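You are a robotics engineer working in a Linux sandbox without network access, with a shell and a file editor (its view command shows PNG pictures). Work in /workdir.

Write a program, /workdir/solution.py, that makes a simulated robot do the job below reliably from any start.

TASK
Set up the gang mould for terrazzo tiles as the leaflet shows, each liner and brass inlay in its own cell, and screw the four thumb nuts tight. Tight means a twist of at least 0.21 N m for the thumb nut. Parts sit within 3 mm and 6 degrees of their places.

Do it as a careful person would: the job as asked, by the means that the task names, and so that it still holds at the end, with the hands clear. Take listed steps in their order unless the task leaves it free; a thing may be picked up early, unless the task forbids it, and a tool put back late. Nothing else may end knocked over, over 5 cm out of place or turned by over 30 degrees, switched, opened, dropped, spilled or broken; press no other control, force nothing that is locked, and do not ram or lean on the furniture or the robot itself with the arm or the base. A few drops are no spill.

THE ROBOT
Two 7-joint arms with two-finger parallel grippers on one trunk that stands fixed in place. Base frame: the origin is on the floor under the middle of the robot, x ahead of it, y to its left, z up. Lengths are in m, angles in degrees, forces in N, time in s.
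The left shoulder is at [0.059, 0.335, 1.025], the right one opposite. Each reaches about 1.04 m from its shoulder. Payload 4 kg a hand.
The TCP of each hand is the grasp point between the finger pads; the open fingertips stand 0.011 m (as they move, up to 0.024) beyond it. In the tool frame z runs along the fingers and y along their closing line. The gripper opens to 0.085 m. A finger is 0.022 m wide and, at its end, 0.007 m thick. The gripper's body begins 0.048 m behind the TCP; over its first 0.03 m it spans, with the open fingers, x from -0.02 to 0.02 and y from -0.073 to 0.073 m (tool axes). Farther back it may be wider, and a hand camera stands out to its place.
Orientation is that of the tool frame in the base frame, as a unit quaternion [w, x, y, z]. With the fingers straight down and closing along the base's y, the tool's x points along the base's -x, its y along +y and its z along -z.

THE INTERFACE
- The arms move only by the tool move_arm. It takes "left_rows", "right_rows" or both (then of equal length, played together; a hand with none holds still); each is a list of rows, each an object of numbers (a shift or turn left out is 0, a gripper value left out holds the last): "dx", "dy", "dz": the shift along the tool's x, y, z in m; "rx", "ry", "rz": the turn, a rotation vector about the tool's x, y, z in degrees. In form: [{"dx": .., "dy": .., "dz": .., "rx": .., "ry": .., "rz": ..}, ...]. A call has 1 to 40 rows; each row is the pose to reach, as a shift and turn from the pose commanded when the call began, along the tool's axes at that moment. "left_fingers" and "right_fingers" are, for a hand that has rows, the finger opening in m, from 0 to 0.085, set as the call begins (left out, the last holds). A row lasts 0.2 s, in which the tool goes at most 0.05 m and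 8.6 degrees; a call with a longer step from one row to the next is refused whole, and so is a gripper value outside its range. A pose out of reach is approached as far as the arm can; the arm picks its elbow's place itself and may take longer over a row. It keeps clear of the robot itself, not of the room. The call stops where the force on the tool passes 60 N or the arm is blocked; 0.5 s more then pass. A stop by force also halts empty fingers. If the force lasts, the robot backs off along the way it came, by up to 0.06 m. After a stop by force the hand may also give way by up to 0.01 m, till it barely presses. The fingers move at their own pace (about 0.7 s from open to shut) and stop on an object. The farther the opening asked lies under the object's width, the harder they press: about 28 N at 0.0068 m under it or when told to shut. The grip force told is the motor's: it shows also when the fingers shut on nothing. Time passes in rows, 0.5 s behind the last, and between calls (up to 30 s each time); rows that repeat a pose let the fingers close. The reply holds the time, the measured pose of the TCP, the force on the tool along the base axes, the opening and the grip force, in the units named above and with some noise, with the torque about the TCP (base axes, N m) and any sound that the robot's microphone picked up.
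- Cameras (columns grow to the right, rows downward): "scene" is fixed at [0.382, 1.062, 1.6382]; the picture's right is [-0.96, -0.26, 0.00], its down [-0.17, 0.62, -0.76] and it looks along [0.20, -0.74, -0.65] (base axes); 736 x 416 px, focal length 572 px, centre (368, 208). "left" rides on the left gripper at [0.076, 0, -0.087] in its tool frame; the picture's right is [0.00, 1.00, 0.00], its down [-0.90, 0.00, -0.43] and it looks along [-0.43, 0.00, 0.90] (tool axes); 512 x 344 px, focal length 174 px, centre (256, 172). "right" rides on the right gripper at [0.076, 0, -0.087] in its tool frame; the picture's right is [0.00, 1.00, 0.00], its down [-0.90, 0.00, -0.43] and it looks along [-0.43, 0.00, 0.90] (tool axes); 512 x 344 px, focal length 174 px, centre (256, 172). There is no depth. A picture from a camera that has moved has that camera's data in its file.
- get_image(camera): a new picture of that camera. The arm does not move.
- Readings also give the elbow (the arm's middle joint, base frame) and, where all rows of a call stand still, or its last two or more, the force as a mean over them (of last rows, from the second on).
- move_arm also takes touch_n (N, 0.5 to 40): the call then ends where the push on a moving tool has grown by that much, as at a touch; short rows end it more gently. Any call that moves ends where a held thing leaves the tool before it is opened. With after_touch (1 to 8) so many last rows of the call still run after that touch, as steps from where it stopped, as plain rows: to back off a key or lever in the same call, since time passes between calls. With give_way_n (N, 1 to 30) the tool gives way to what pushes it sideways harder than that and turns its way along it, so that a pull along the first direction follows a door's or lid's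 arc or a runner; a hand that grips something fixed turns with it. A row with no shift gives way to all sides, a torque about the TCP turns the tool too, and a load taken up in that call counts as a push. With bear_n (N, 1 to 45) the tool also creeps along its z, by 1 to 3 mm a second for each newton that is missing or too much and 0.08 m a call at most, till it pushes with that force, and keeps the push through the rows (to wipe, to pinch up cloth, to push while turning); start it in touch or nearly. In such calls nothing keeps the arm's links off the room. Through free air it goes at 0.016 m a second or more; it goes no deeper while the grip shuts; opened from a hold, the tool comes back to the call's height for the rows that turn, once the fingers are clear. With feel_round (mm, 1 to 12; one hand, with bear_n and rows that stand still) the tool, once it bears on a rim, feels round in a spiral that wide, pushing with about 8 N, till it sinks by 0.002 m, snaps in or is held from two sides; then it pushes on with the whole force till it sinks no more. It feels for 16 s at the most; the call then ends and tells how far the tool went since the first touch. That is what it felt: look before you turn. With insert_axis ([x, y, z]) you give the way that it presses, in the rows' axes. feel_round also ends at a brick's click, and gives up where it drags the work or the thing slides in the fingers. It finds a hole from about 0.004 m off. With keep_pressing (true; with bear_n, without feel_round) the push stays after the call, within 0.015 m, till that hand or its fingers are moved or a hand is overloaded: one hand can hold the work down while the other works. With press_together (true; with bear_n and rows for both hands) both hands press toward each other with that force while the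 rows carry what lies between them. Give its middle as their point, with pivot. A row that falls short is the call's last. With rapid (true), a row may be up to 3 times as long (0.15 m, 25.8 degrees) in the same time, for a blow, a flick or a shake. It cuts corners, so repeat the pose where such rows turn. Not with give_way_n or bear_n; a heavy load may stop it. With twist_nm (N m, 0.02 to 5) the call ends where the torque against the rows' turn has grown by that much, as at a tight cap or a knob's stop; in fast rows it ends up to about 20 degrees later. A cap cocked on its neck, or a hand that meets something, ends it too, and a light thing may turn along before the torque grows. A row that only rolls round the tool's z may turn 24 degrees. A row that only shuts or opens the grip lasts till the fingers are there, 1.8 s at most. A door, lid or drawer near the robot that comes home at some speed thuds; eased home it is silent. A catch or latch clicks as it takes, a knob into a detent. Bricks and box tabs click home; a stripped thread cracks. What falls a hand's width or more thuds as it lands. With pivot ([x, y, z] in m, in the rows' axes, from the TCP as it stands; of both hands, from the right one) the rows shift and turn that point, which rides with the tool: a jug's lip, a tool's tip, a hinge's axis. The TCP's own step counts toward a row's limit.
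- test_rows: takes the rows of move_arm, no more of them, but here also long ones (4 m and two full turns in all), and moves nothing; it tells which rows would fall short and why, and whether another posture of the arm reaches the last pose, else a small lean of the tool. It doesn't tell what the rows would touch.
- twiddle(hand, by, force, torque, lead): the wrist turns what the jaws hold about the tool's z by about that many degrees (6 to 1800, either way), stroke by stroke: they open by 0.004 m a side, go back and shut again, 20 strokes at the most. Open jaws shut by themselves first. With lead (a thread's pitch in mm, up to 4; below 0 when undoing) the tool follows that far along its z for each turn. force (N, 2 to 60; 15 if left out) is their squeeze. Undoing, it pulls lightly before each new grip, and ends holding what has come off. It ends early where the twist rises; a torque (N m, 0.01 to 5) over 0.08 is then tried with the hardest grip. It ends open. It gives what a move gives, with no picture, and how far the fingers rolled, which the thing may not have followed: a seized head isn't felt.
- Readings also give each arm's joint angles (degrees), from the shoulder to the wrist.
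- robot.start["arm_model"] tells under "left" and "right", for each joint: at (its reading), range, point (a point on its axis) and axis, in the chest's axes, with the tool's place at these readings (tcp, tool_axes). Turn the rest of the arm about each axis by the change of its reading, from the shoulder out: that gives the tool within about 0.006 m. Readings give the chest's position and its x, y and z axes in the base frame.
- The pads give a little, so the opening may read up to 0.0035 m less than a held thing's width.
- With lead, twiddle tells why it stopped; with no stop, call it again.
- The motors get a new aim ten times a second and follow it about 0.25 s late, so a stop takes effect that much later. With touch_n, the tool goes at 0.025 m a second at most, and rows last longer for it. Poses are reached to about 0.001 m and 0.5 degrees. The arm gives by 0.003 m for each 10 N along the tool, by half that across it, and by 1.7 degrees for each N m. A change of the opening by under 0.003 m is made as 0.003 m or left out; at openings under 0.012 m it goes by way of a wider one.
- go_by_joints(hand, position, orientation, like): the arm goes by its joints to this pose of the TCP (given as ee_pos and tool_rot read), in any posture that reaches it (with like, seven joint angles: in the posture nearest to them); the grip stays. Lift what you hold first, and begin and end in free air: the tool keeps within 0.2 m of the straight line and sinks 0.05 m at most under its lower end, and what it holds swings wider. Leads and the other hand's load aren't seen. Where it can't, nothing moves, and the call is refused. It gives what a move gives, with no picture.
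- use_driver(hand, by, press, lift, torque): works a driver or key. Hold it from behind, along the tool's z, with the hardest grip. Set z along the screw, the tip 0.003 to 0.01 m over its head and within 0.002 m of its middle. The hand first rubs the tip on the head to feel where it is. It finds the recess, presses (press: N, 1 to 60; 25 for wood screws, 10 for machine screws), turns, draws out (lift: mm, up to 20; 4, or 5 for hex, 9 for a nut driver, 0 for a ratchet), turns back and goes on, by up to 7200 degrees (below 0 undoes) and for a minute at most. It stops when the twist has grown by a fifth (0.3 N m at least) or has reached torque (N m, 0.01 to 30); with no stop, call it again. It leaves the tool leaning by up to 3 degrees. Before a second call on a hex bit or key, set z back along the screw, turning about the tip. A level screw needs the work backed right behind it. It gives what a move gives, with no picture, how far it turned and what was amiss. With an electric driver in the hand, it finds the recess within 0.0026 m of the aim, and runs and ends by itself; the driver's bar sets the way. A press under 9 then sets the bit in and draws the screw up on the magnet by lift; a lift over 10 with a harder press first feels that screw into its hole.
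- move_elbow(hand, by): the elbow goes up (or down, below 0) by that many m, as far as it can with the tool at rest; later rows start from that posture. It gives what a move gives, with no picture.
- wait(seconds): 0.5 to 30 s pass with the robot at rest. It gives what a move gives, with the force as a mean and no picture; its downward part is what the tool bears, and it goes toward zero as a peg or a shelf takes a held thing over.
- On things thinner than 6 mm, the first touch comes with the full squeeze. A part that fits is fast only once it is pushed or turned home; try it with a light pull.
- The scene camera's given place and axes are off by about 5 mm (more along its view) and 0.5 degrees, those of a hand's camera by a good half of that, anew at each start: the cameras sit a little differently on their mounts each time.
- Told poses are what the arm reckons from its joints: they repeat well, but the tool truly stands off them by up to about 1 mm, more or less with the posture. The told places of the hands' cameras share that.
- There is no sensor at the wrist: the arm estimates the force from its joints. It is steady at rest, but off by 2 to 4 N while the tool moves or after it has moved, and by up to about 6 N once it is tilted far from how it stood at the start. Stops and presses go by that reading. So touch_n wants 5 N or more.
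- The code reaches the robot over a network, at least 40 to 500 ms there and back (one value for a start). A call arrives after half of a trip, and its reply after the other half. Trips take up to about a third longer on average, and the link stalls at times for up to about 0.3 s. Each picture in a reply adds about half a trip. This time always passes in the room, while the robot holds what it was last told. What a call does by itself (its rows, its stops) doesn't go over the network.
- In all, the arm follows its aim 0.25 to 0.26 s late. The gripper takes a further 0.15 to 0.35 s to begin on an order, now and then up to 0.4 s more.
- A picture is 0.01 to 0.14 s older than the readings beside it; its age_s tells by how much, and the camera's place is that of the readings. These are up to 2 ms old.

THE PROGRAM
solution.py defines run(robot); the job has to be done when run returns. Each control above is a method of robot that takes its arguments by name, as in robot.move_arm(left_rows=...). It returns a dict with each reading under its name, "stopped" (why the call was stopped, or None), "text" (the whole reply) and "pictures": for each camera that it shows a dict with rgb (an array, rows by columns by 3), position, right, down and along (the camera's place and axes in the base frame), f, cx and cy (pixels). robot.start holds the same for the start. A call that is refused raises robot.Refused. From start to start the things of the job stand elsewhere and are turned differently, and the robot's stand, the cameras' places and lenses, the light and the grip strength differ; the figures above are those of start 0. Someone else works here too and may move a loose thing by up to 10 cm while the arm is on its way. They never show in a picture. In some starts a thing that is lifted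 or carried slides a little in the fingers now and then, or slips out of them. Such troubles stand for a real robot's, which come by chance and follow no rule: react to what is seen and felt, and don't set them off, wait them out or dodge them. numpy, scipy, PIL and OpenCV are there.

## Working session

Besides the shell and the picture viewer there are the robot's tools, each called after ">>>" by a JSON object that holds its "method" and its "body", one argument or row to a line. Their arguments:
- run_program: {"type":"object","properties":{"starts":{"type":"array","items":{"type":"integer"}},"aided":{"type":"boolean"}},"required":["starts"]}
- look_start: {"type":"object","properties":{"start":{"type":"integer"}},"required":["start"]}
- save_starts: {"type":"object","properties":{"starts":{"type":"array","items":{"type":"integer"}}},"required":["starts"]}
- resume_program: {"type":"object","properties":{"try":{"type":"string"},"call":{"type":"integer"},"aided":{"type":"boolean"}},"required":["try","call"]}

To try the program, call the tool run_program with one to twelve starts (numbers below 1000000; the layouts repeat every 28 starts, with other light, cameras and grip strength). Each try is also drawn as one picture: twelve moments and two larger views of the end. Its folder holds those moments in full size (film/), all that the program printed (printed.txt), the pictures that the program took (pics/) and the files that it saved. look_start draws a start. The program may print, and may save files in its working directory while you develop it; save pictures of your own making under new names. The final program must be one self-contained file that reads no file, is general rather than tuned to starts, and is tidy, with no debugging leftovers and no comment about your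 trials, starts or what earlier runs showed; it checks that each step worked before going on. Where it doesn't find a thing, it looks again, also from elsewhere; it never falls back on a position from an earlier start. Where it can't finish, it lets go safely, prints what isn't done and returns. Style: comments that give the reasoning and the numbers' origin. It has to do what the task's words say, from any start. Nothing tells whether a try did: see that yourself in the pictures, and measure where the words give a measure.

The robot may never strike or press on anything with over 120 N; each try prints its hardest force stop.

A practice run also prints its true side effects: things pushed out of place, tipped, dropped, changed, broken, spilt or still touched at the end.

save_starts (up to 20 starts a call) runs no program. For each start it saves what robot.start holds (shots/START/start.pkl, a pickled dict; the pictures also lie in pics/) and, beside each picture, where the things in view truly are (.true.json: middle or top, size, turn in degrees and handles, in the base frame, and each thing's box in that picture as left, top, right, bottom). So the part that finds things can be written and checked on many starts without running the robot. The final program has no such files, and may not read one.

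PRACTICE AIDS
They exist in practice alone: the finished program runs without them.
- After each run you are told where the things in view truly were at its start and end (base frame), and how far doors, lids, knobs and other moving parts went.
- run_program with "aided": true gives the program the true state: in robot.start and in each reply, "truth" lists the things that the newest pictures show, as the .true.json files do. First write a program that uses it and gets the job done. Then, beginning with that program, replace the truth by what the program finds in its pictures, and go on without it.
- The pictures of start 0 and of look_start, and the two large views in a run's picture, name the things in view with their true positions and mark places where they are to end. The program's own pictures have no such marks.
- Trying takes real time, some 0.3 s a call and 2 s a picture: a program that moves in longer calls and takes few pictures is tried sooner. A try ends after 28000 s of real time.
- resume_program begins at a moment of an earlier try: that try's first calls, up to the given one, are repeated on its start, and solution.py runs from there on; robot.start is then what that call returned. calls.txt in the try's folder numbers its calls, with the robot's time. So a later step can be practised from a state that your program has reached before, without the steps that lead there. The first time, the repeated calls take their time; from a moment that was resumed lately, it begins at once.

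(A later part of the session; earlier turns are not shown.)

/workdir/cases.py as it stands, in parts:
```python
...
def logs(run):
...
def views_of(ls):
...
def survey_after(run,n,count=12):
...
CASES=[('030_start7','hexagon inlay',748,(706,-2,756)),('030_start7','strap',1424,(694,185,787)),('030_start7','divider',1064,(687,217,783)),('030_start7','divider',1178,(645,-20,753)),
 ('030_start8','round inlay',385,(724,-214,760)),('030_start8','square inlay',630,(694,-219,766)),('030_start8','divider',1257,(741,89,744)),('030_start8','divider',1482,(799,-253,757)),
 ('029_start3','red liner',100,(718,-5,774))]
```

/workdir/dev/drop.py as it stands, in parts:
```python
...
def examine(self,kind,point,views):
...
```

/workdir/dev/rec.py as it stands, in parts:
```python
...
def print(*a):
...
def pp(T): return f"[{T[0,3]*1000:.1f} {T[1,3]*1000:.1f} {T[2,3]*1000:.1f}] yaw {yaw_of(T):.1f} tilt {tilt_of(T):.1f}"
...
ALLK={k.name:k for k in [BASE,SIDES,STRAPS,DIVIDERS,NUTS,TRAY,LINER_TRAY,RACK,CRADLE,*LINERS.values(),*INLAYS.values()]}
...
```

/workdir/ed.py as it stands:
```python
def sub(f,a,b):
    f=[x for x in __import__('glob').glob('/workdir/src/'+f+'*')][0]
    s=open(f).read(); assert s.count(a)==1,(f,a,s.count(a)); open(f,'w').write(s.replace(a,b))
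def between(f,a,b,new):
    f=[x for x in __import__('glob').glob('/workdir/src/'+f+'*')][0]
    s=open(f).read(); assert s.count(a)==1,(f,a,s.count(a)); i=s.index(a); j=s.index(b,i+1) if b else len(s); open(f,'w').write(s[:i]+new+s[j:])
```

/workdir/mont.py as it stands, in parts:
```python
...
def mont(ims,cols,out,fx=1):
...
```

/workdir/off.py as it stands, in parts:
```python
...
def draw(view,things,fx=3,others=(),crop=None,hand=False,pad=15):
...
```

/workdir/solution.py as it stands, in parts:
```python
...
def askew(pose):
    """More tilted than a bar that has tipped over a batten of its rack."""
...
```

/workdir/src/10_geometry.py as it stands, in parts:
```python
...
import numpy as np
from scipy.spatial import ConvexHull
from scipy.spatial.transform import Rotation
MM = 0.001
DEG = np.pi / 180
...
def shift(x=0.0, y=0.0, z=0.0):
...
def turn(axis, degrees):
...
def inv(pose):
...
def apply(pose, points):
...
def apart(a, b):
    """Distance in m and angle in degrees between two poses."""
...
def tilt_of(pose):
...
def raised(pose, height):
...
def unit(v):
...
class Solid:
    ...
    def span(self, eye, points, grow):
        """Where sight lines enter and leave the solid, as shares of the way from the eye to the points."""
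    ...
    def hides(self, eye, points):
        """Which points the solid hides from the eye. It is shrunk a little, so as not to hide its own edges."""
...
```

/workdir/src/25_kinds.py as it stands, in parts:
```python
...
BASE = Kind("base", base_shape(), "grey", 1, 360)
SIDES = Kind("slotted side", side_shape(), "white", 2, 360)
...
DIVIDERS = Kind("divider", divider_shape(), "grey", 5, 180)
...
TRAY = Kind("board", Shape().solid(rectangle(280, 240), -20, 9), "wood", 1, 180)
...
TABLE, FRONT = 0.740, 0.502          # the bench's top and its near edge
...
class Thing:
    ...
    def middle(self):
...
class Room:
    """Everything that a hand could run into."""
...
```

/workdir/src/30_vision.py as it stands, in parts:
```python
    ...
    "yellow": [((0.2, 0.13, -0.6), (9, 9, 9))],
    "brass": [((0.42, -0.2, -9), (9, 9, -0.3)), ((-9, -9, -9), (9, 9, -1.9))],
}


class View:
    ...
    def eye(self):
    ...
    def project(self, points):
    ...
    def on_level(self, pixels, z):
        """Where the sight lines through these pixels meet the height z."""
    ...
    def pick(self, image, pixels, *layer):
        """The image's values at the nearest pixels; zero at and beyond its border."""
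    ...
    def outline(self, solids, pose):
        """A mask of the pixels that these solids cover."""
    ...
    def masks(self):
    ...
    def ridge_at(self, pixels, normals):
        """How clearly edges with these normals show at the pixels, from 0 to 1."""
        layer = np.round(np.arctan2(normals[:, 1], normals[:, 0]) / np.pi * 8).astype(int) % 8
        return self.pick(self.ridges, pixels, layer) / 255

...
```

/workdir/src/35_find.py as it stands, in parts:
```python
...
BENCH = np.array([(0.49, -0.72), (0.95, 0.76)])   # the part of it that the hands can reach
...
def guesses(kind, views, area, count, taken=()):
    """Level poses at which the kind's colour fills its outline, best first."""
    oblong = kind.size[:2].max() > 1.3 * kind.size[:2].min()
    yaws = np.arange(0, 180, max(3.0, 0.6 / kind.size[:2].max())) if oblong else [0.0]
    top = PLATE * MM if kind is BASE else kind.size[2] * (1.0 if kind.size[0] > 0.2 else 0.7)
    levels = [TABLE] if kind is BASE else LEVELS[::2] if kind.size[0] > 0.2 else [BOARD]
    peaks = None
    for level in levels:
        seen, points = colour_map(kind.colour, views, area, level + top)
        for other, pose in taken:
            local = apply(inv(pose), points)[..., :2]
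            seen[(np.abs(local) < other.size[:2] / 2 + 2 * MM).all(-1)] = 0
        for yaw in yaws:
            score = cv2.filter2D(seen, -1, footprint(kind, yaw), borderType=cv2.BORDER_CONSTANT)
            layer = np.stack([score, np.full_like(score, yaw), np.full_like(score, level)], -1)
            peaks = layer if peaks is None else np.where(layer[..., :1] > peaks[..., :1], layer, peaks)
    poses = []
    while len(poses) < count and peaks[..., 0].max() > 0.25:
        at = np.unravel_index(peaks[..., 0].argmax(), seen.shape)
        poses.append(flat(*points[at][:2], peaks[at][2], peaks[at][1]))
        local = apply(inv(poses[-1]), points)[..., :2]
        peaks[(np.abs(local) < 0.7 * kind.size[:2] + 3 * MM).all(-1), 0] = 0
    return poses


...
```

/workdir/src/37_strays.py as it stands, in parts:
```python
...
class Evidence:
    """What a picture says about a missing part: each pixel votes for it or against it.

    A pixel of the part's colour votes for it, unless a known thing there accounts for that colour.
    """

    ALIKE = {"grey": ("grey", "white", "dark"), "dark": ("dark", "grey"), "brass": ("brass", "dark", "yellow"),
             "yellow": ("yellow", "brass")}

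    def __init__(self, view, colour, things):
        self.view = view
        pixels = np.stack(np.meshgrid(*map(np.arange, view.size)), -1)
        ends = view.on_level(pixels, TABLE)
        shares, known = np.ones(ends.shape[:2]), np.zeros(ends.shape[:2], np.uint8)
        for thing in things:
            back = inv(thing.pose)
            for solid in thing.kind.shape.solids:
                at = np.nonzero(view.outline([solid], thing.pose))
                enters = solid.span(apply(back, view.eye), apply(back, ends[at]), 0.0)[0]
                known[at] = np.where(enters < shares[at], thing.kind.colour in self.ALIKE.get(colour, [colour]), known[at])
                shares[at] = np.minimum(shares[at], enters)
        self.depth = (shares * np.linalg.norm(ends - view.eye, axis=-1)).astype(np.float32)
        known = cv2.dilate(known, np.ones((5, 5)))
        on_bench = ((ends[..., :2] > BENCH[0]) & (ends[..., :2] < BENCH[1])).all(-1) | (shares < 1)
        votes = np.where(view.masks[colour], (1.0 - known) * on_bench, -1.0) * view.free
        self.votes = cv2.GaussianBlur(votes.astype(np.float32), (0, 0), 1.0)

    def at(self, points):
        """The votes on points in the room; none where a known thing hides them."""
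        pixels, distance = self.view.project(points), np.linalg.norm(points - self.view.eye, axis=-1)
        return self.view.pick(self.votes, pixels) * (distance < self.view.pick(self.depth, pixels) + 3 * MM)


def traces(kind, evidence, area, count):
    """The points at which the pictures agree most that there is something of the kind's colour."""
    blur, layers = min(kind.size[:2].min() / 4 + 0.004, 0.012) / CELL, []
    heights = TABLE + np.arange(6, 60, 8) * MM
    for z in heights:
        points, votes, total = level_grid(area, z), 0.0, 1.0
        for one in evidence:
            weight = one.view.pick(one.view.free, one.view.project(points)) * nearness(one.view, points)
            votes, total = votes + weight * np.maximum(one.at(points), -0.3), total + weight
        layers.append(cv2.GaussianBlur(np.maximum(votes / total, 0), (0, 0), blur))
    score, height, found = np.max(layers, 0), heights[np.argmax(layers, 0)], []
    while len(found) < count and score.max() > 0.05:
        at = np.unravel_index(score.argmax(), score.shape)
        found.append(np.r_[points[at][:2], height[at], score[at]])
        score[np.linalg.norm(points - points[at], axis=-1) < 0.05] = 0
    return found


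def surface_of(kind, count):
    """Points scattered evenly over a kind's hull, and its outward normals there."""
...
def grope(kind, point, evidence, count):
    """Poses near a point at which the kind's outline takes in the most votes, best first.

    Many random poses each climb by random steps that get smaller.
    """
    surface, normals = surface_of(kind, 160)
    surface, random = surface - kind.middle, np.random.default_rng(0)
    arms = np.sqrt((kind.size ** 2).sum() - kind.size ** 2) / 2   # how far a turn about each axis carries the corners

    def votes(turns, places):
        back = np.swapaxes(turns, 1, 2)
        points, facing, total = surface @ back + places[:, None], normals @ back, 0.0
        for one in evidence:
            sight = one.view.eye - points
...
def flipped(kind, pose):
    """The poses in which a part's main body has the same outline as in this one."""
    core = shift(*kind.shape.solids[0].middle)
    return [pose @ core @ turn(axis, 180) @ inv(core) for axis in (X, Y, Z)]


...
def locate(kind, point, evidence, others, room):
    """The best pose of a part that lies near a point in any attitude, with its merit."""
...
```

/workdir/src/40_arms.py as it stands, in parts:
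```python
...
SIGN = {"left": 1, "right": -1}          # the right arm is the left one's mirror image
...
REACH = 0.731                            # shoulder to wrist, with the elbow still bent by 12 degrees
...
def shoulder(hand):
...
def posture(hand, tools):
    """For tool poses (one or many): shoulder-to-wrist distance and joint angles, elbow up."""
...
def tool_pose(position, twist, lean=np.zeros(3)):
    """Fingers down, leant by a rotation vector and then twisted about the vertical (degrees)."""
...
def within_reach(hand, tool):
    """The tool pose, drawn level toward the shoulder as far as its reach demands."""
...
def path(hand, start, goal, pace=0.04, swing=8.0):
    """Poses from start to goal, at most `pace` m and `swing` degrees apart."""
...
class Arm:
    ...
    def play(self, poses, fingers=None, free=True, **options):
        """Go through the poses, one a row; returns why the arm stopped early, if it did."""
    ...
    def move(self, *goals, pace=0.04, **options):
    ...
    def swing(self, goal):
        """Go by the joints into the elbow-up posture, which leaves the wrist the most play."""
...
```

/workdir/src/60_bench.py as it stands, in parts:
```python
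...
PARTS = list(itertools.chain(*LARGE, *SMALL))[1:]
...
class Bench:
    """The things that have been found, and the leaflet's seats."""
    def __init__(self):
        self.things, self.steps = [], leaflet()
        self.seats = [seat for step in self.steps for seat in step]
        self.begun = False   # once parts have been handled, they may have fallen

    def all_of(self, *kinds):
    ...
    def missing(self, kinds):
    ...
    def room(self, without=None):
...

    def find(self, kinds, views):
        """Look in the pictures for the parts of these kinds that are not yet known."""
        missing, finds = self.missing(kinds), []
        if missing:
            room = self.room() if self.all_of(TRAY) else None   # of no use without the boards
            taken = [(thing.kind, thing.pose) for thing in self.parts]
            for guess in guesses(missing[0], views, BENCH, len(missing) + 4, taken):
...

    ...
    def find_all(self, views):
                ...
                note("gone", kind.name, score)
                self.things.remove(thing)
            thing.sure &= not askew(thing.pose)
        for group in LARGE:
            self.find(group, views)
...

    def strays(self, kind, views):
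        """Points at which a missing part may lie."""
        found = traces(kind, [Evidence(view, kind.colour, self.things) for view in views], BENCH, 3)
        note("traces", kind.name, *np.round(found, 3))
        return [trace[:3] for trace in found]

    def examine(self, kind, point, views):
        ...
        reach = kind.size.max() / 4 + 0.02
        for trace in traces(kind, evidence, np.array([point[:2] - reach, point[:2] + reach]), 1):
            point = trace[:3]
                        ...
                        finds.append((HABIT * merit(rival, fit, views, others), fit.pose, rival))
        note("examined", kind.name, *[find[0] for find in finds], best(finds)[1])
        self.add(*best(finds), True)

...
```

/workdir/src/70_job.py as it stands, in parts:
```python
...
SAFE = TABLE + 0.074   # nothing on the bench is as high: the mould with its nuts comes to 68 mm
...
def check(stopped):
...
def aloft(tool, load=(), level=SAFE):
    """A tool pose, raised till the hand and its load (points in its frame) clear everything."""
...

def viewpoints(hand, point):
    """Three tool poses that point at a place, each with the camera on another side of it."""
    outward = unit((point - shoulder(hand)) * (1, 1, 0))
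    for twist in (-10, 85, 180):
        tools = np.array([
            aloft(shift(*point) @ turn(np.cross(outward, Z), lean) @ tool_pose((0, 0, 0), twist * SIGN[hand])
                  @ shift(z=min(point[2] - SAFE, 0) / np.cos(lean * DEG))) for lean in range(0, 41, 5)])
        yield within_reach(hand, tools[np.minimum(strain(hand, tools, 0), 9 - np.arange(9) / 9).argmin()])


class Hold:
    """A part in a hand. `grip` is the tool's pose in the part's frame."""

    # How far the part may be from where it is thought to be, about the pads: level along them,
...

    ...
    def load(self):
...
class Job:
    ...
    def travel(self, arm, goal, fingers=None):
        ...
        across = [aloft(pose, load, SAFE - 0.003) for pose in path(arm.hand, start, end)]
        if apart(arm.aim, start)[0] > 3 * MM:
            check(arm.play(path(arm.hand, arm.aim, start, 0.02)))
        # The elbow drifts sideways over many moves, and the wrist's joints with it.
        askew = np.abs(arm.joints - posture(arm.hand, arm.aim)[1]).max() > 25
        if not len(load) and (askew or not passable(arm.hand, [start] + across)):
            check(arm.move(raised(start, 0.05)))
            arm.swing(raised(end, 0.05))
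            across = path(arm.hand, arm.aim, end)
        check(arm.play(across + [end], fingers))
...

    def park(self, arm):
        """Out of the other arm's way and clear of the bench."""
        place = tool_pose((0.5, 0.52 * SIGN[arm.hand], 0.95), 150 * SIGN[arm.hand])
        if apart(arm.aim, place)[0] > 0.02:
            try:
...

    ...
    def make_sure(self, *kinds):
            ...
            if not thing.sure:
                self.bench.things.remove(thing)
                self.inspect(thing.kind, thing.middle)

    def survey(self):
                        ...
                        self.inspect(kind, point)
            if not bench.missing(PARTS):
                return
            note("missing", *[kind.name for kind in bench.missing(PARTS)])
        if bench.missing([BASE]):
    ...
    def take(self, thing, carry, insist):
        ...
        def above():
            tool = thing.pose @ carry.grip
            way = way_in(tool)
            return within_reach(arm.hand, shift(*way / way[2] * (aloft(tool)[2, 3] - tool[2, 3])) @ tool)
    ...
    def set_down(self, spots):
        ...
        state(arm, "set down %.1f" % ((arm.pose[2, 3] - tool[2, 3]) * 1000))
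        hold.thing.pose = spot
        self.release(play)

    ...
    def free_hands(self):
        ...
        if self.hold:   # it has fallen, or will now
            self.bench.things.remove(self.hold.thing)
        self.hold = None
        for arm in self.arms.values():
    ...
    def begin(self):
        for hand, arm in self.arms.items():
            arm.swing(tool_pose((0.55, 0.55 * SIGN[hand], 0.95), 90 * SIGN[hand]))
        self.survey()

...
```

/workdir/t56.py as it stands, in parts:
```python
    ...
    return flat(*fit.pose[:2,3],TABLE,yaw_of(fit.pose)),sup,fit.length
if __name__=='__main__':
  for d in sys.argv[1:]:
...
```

```bash
cd /workdir && cat > t74.py <<'EOF'
from cases import *
import time
# replay an examination
def replay(run,n):
    name,point,things,seats,_=pickle.load(open(f'runs/{run}/ex_{n}.pkl','rb'))
    b=Bench(); b.things=[Thing(ALLK[a],p) for a,p in things]
    for s,i in zip(b.seats,seats): s.thing=None if i is None else b.things[i]
    ls=[l for l in logs(run) if l['n']<=n][-3:]
    return b,ALLK[name],point,views_of(ls),ls
def crops(V,k,pose,others,E=None,r=50,fx=3):
    ims=[]
    for i,v in enumerate(V):
        c=v.project(apply(pose,k.middle)).astype(int).clip(r,v.size-r); sl=np.s_[(c[1]-r)*fx:(c[1]+r)*fx,(c[0]-r)*fx:(c[0]+r)*fx]
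        ims.append(draw(v,[(k.shape,pose)],fx,others)[sl])
        if E: ims.append(cv2.cvtColor(cv2.resize((E[i].votes*127+128).astype(np.uint8),None,fx=fx,fy=fx),cv2.COLOR_GRAY2BGR)[sl])
    return ims
if __name__=='__main__':
    G=Bench.find.__globals__; ims=[]
    for n in map(int,sys.argv[2:]):
        b,k,point,V,ls=replay(sys.argv[1],n); got=[]
        G['note']=lambda *a:(got.append(a[-1]),print(n,*[pp(x) if isinstance(x,np.ndarray) else round(float(x),2) if not isinstance(x,str) else x for x in a])) if a[0]=='examined' else None
        things=list(b.things); t0=time.time(); b.examine(k,point,V); print(round(time.time()-t0),'s')
        ims+=crops(V,k,got[0],[(t.kind.shape,t.pose) for t in things if t.kind.colour!='wood'],[Evidence(v,k.colour,things) for v in V])
    mont(ims,6,'v/a.png')
EOF
python3 t74.py 030_start8 1976 2207 431
```

```text
1976 examined divider 0.15 0.16 [736.83 -250.19 749.00] yaw -100.88 tilt 0.00
3 s
2207 examined thumb nut 0.41 0.38 [760.84 -237.26 747.83] yaw 8.51 tilt 4.21
4 s
431 examined divider 0.37 0.17 [734.80 -295.51 748.53] yaw -89.99 tilt 11.52
3 s
```

View /workdir/v/a.png

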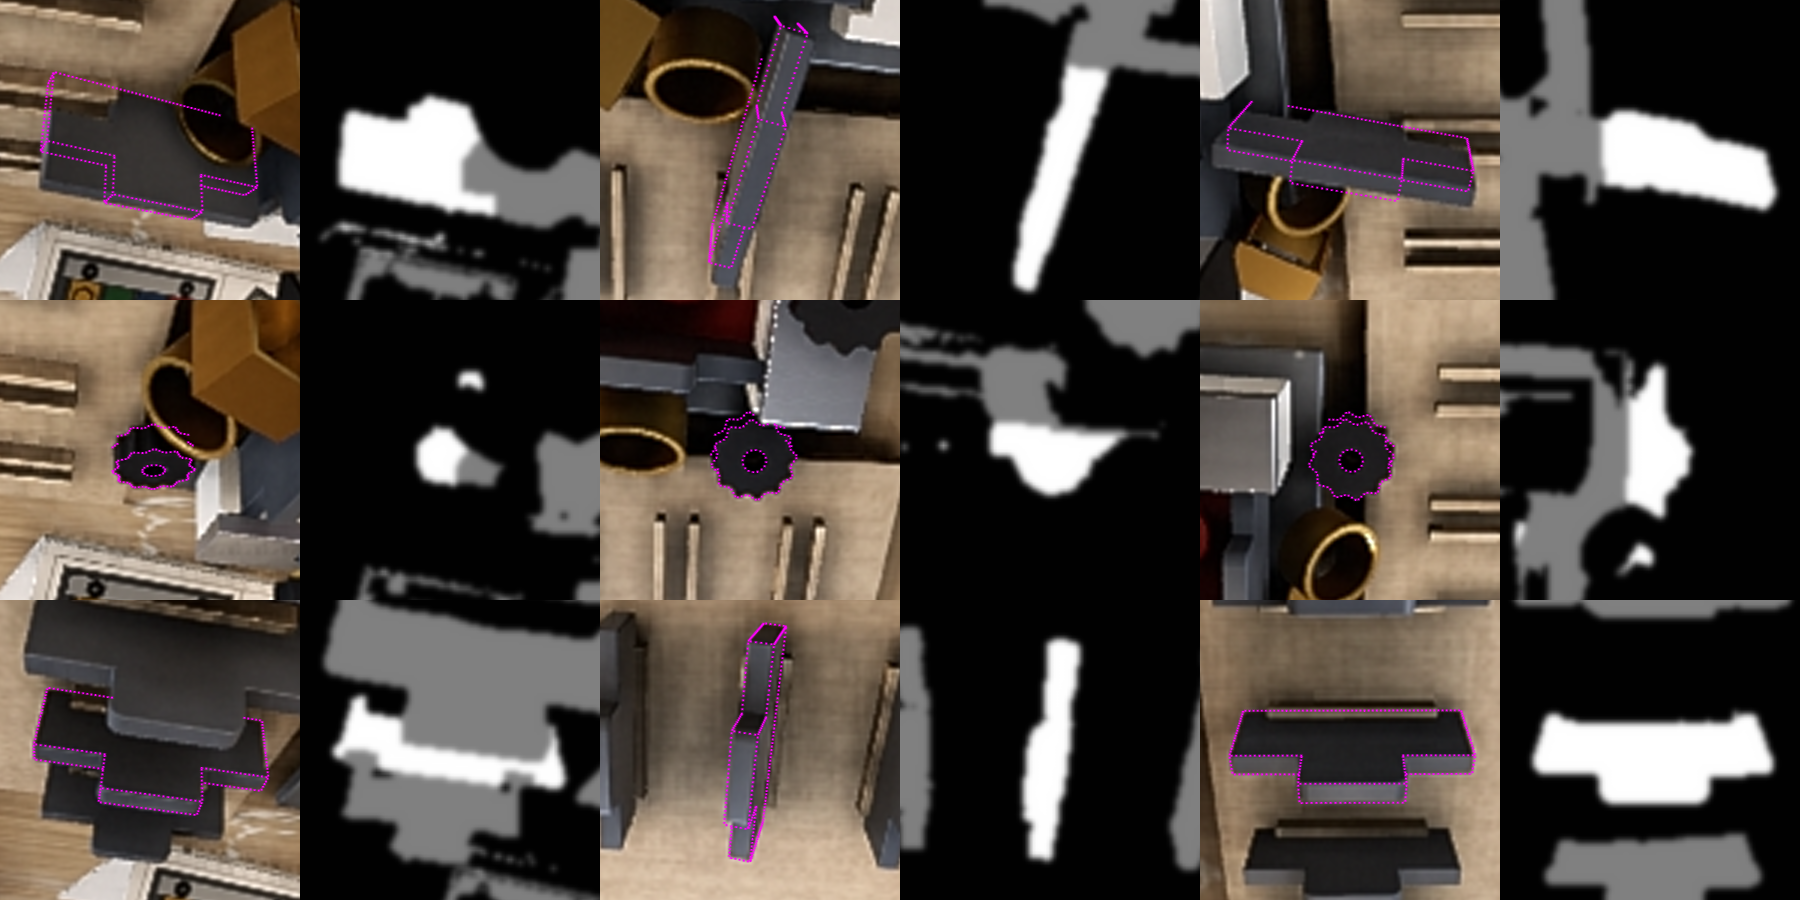

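```bash
cd /workdir && cat > p5.py <<'EOF'
from ed import *
between('70','def viewpoints','class Hold:','''def viewpoints(hand, point):
    """Three tool poses that point at a place, with the camera a third of the way round it each time."""
    outward = unit((point - shoulder(hand)) * (1, 1, 0))
    for twist in np.arctan2(outward[1], outward[0]) / DEG + np.array([60, 180, 300]) * SIGN[hand]:
        for lean in range(0, 41, 5):   # no more than the reach demands
            tool = shift(*point) @ turn(np.cross(outward, Z), lean) @ tool_pose((0, 0, 0), twist)
            tool = aloft(tool @ shift(z=(SAFE - point[2]) / tool[2, 2]))
            if posture(hand, tool)[0] < REACH:
                break
        yield within_reach(hand, tool)


''')
sub('70','''            check(arm.move(raised(start, 0.05)))
            arm.swing(raised(end, 0.05))
            across''','''            arm.move(raised(start, 0.05))   # as far as it gets
            if not arm.swing(raised(end, 0.05)) and arm.swing(parking_place(arm.hand, 180)):
                arm.swing(raised(end, 0.05))
            across''')
sub('70','''        place = tool_pose((0.5, 0.52 * SIGN[arm.hand], 0.95), 150 * SIGN[arm.hand])
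''','''        place = parking_place(arm.hand, 150)
''')
sub('70','''            arm.swing(tool_pose((0.55, 0.55 * SIGN[hand], 0.95), 90 * SIGN[hand]))
''','''            arm.swing(parking_place(hand, 90))
''')
sub('70','''def viewpoints(''','''def parking_place(hand, twist):
    return tool_pose((0.5, 0.52 * SIGN[hand], 0.95), twist * SIGN[hand])


def viewpoints(''')
sub('70','''        if apart(arm.aim, start)[0] > 3 * MM:
            check(arm.play(path(arm.hand, arm.aim, start, 0.02)))
''','''        if apart(arm.aim, start)[0] > 3 * MM:
            check(arm.play(path(arm.hand, arm.aim, start, 0.02)))
''')
sub('70','''        askew = np.abs(''','''        drifted = np.abs(''')
sub('70','''(askew or not passable''','''(drifted or not passable''')
between('37','    A pixel of the part','    def at(','''    A pixel of the part's colour votes for it, unless a known thing there accounts for that colour.
    Deep shadow, which takes all colour away, has no vote.
    """

    # In shade or sheen these are taken for one another.
    ALIKE = {"grey": ("grey", "dark"), "dark": ("dark", "grey"), "brass": ("brass", "yellow"),
             "yellow": ("yellow", "brass")}

    def __init__(self, view, colour, things):
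        self.view, alike = view, self.ALIKE.get(colour, [colour])
        ends = view.on_level(np.stack(np.meshgrid(*map(np.arange, view.size)), -1), TABLE)
        shares, known = np.ones(ends.shape[:2]), np.zeros(ends.shape[:2], np.uint8)
        for thing in things:
            back = inv(thing.pose)
            for solid in thing.kind.shape.solids:
                at = np.nonzero(view.outline([solid], thing.pose))
                enters = solid.span(apply(back, view.eye), apply(back, ends[at]), 0.0)[0]
                wall = view.eye[2] + enters * (TABLE - view.eye[2]) < thing.middle[2] + thing.kind.size[2] / 2 - MM
                same = (thing.kind.colour in alike) | (wall & (thing.kind is SIDES and "grey" in alike))
                known[at] = np.where(enters < shares[at], same, known[at])
                shares[at] = np.minimum(shares[at], enters)
        self.depth = (shares * np.linalg.norm(ends - view.eye, axis=-1)).astype(np.float32)
        shown = view.masks[colour] & ~(view.masks["black"] & (colour == "brass"))
        shown |= view.masks["yellow"] & (colour == "brass")
        shown &= (cv2.dilate(known, np.ones((5, 5))) == 0) & (ends[..., 0] > FRONT - 0.02)
        against = ~np.any([view.masks[name] for name in ("black", *alike)], 0)
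        self.votes = cv2.GaussianBlur((shown * np.float32(1) - against) * view.free, (0, 0), 1.0)

''')
sub('30','''    "brass": [((0.42, -0.2, -9), (9, 9, -0.3)), ((-9, -9, -9), (9, 9, -1.9))],
''','''    "brass": [((0.42, -0.2, -9), (9, 9, -0.3)), ((-9, -9, -9), (9, 9, -1.9))],
    "black": [((-9, -9, -9), (9, 9, -1.9))],
''')
sub('37','''def traces(kind, evidence, area, count):
    """The points at which the pictures agree most that there is something of the kind's colour."""
''','''def traces(kind, evidence, area, trail, count):
    """Where the pictures agree most that there is something of the kind's colour, near a trail of points."""
''')
sub('37','''    while len(found) < count and score.max() > 0.05:''','''    # A part that falls comes to rest within a hand's breadth or so, and nobody moves one farther.
    score /= 1 + (KDTree(np.array(trail)[:, :2]).query(points[..., :2])[0] / 0.1) ** 4
    while len(found) < count and score.max() > 0.05:''')
sub('10','import ConvexHull','import ConvexHull, KDTree')
sub('37','''    core = shift(*kind.shape.solids[0].middle)''','''    core = shift(*kind.middle if kind is DIVIDERS else kind.shape.solids[0].middle)''')
sub('60','''self.things) for view in views], BENCH, 3)''','''self.things) for view in views], BENCH,
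                       self.trails.get(kind.colour) or [thing.middle for thing in self.all_of(TRAY, BASE)], 3)''')
sub('60','point[:2] + reach]), 1):','point[:2] + reach]), [point], 1):')
sub('60','''        self.begun = False''','''        self.trails = {}     # by colour: where missing parts were last known to be
        self.begun = False''')
sub('60','''    def find(self, kinds, views):''','''    def forget(self, thing, origin=None):
        """Count a part as missing: it is near where it was thought to be, or on its way there."""
        way = np.linspace(thing.middle if origin is None else origin[:3, 3], thing.middle, 20)
        self.trails.setdefault(thing.kind.colour, []).extend(way)
        self.things.remove(thing)

    def find(self, kinds, views):''')
sub('60','''                self.things.remove(thing)
            thing.sure &= not askew(thing.pose)
''','''                self.forget(thing)
''')
sub('70','''                self.bench.things.remove(thing)
''','''                self.bench.forget(thing)
''')
sub('70','''            self.bench.things.remove(self.hold.thing)
''','''            self.hold.thing.pose = self.hold.arm.pose @ inv(self.hold.grip)
            self.bench.forget(self.hold.thing, self.hold.origin)
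''')
sub('70','''        tool = thing.pose @ carry.grip
        check(arm.move(above(), fingers''','''        tool, thing.sure = thing.pose @ carry.grip, not askew(thing.pose)   # a failed grip may tip it
        check(arm.move(above(), fingers''')
sub('70','''        hold.thing.pose = spot
''','''        hold.thing.pose, hold.thing.sure = spot, True
''')
sub('70','''            if not bench.missing(PARTS):
                return
''','''            if not bench.missing(PARTS):
                return bench.trails.clear()
''')
EOF
python3 p5.py; grep -h "examined" runs/030_*/trace.txt | grep -v "\[[789][0-9.]* -\?[567]" | awk '{k=$2; for(i=2;i<=NF;i++) if($i ~ /^0\./){v=$i;break}; print k,v}' | sort | awk '{a[$1]=a[$1]" "$2} END{for(k in a) print k, substr(a[k],1,90)}'
sed -i 's/^CASES=.*/CASES=[("030_start7","hexagon inlay",748,(706,-2,756),(685,-184),(720,80)),("030_start7","strap",1424,(694,185,787),(676,485),(675,160)),("030_start7","divider",1064,(687,217,783),(585,-95),(720,280)),("030_start7","divider",1178,(645,-20,753),(685,-95),(720,160)),/; s/^ (.030_start8.*/ ("030_start8","round inlay",385,(724,-214,760),(756,-397),(735,-170)),("030_start8","square inlay",630,(694,-219,766),(593,-374),(735,-110)),("030_start8","divider",1257,(739,-250,771),(785,-295),(730,-140)),("030_start8","divider",1482,(799,-253,757),(735,-295),(730,-24)),/; s/^ (.029_start3.*/ ("029_start3","red liner",100,(718,-5,774),(560,-130),(727,0))]/' cases.py
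cat > t73.py <<'EOF'
from t74 import *
ims=[]
for i in map(int,sys.argv[1:]):
    run,name,n,true,a,b=CASES[i]; k=ALLK[name]; true=np.array(true)*MM
    V,things=survey_after(run,n); things=[t for t in things if not(t.kind is k and np.linalg.norm(t.middle-true)<.015)]
    E=[Evidence(v,k.colour,things) for v in V]; P=traces(k,E,BENCH,np.linspace(a,b,20)*MM,5)
    print(i,name,[(int(np.linalg.norm(p[:3]-true)*1000),round(float(p[3]),2)) for p in P])
    E.sort(key=lambda e:np.linalg.norm(e.view.eye-true)+(0 if e.view.pick(e.view.free,e.view.project(true)) else 1)); E=E[:3]
    p=min(P,key=lambda p:np.linalg.norm(p[:3]-true))[:3]
    others=[(t.kind.shape,t.pose) for t in things if t.kind.colour!='wood' and np.linalg.norm(t.middle-p)<.1+t.kind.size[0]/2]
    s,pose=locate(k,p,E,others,Room(things)); print('    %.2f'%s,((apply(pose,k.middle)-true)*1000).round(1),round(tilt_of(pose)))
    ims+=crops([e.view for e in E],k,pose,others,E,45,2)
mont(ims,12,'v/a.png',.85)
EOF
python3 t73.py 0 1 2 3 4 5 6 7 8; python3 t74.py 030_start8 1976 > /tmp/o; cat /tmp/o; python3 t73.py 0 1 4 5 6 8 >/dev/null
```

```text
hexagon  0.01 0.25 0.26 0.38 0.38 0.4 0.4 0.41 0.41 0.41 0.41 0.42 0.42 0.43
square  0.15 0.42 0.42 0.42 0.43 0.43 0.43 0.43 0.43 0.46
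divider  0.15 0.28 0.34 0.35 0.35 0.35 0.36 0.36 0.36 0.36 0.36 0.36 0.36 0.37 0.37 0.37 0.37 0.37
round  0.4 0.4 0.4 0.4 0.41 0.41
red  0.41 0.42 0.42 0.42 0.45 0.46 0.47 0.47 0.48 0.48 0.48 0.49 0.49 0.49
yellow  0.38 0.43 0.44 0.44 0.44 0.45
thumb  0.09 0.41 0.49 0.49 0.49 0.49 0.49 0.5 0.5 0.5 0.5 0.5 0.51 0.51 0.51 0.51 0.51 0.53 0.54
strap  0.31 0.31 0.36 0.4 0.41 0.42
green  0.48
blue  0.41
0 hexagon inlay [(2, 0.55)]
    0.36 [ 0.6 -0.5 -1. ] 90
1 strap [(51, 0.83), (20, 0.82), (96, 0.54), (99, 0.47), (49, 0.22)]
    0.10 [-26.4   7.9  48.4] 24
2 divider [(17, 0.96), (34, 0.55), (357, 0.23), (404, 0.19), (39, 0.18)]
    0.36 [-0.   0.7 -0.5] 90
3 divider [(19, 0.98), (33, 0.66), (291, 0.07), (329, 0.06)]
    0.31 [ 0.7 -0.4  1.1] 81
4 round inlay [(223, 0.44), (14, 0.2), (208, 0.1), (175, 0.08), (175, 0.06)]
    0.12 [  4.6 -19.9 -22.9] 72
5 square inlay [(9, 0.53), (61, 0.07)]
    0.06 [  9.5  -2.6 -13.7] 39
6 divider [(16, 0.93), (58, 0.69), (131, 0.39), (150, 0.28), (178, 0.18)]
    0.05 [-11.1  13.3  11.4] 46
7 divider [(27, 0.94), (75, 0.91), (23, 0.6), (85, 0.18), (105, 0.09)]
    0.15 [-13.7   2.9  -1.3] 71
8 red liner [(7, 0.93), (48, 0.17), (50, 0.1)]
    0.29 [-3.7  0.3  2.6] 24
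1976 examined divider 0.07 0.16 [736.71 -250.15 749.00] yaw -100.45 tilt 0.00
3 s
```

View /workdir/v/a.png

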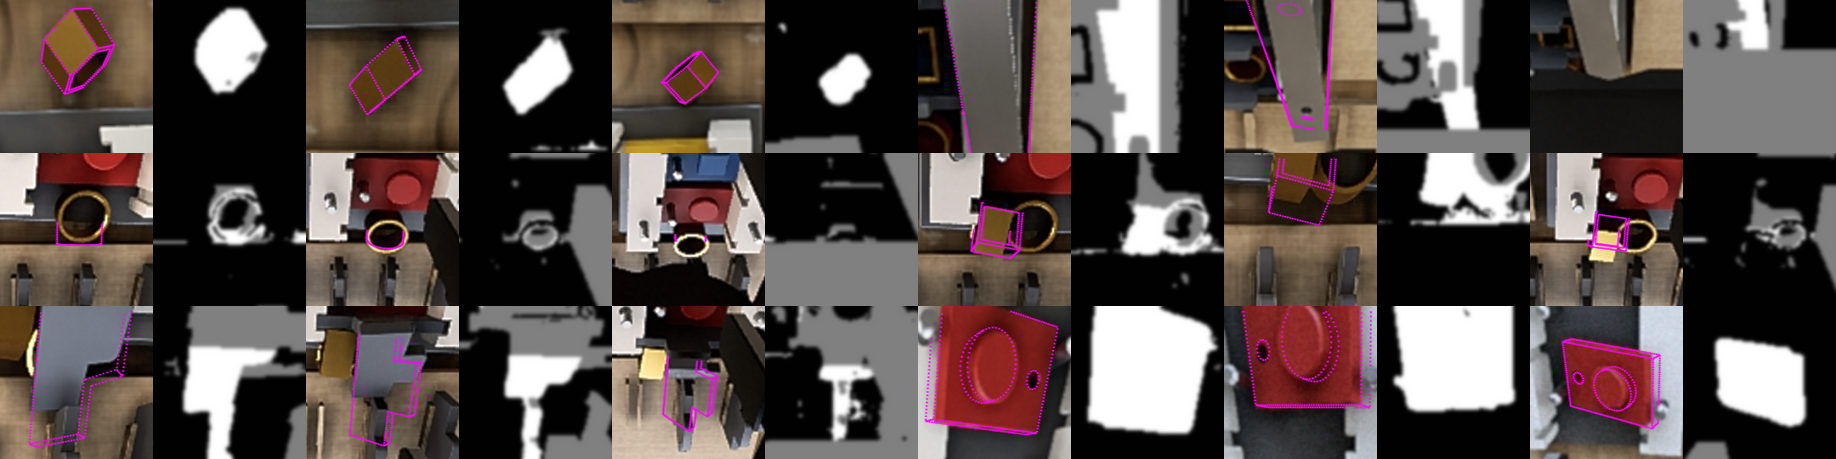

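```bash
cd /workdir && cat > p6.py <<'EOF'
from ed import *
between('37','    def at(','def traces','''    def sees(self, points):
        """The points' pixels, and which of the points no known thing hides."""
        pixels, distance = self.view.project(points), np.linalg.norm(points - self.view.eye, axis=-1)
        return pixels, self.view.pick(self.depth, pixels) > (distance - 3 * MM) * self.view.pick(self.view.free, pixels)

    def at(self, points):
        pixels, seen = self.sees(points)
        return self.view.pick(self.votes, pixels) * seen

    def weigh(self, surface, edges):
        """The votes within the outline of a surface and the clearness of its edges, in square pixels.

        Both hold many poses' samples, in the room. Also tells which points of the surface are seen.
        """
        view, (points, normals), (places, along, a, b) = self.view, surface, edges
        (pixels, seen), sight = self.sees(points), view.eye - points
        area = np.maximum((normals * sight).sum(-1), 0) * view.focal ** 2 / (sight ** 2).sum(-1) ** 1.5
        votes = (area * view.pick(self.votes, pixels) * seen).sum(-1)
        (pixels, shown), sight = self.sees(places), view.eye - places
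        along = view.project(places + along) - pixels
        shown &= (np.maximum((a * sight).sum(-1), (b * sight).sum(-1)) > 0) & view.pick(view.free, pixels)
        clear = view.ridge_at(pixels, along[..., ::-1] * (1, -1)) - BASEL   # what chance gives
        return votes + EDGEW * (clear * shown * np.linalg.norm(along, axis=-1)).sum(-1), seen


BASEL, EDGEW, SINK = 0.25, 8, 2


''')
sub('30','np.arctan2(normals[:, 1], normals[:, 0])','np.arctan2(normals[..., 1], normals[..., 0])')
between('37','    surface, normals = surface_of','    poses = []\n','''    random = np.random.default_rng(0)
    surface = np.array(surface_of(kind, 120))
    edges = kind.shape.samples[kind.shape.samples[:, 13] == 0]
    stride = len(edges) / 120
    edges = edges[(np.arange(120) * stride).astype(int)]
    edges = np.array([edges[:, :3], edges[:, 3:6] * edges[:, 12:13] * stride, edges[:, 6:9], edges[:, 9:12]])
    for samples in (surface, edges):
        samples[0] -= kind.middle
    arms = np.sqrt((kind.size ** 2).sum() - kind.size ** 2) / 2   # how far a turn about each axis carries the corners
    whole = sum(np.linalg.norm(surface[1], axis=1).sum() / 4 * one.view.focal ** 2 / ((point - one.view.eye) ** 2).sum()
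                for one in evidence)

    def votes(turns, places):
        placed = [samples[:, None] @ np.swapaxes(turns, 1, 2) for samples in (surface, edges)]
        for samples in placed:
            samples[0] += places[:, None]
        scores, seen = zip(*[one.weigh(*placed) for one in evidence])
        return sum(scores) - SINK * whole * (1 - np.any(seen, 0).mean(1))   # what no picture sees is sunk in

    turns, places = Rotation.random(400, random).as_matrix(), np.tile(point, (400, 1))
    scores = votes(turns, places)
    for number, step in enumerate(np.geomspace(kind.size.max() / 5, 0.5 * MM, 200)):
        turned = turns @ Rotation.from_rotvec(random.normal(0, np.minimum(step / arms, 0.5), places.shape)).as_matrix()
        moved = places + (turns @ random.normal(0, step * kind.size ** 0.5 / kind.size.max() ** 0.5 / 2, places.shape)[..., None])[..., 0]
        trials = votes(turned, moved)
        better = trials > scores
        turns[better], places[better], scores[better] = turned[better], moved[better], trials[better]
        keep = np.argsort(-scores)[:max(400 - 3 * number, 60)]
        turns, places, scores = turns[keep], places[keep], scores[keep]
''')
EOF
python3 p6.py; time python3 t73.py 0 1 2 3 4 5 6 7 8 | grep -v '^[0-9]'; python3 t74.py 030_start8 1976 431 1538 2207 2106
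```

```text
    0.36 [ 0.6 -0.5 -1.1] 90
    0.25 [-19.9  -0.6  13.2] 8
    0.36 [-0.   0.7 -0.5] 90
    0.31 [ 0.6 -0.4  0.7] 81
    0.39 [-1.2 -0.5 -2.4] 0
    0.41 [ 3.6  4.4 -0.9] 90
    0.39 [-9.6 24.7  6.5] 85
    0.44 [-2.4  0.3 -0.7] 72
    0.33 [-0.4  0.4  0.1] 29
1976 examined divider 0.36 0.15 [737.77 -249.83 789.07] yaw 93.90 tilt 180.00
7 s
431 examined divider 0.38 0.17 [734.68 -295.51 748.51] yaw 90.01 tilt 11.31
6 s
1538 examined divider 0.38 0.07 [802.15 -234.39 748.77] yaw -10.69 tilt 71.56
7 s
2207 examined thumb nut 0.41 0.38 [760.88 -237.22 747.83] yaw -171.51 tilt 4.01
6 s
2106 examined strap 0.38 0.35 [750.23 139.99 754.71] yaw 177.58 tilt 5.60
7 s
real	1m24.746s
user	1m29.577s
sys	0m0.742s
```

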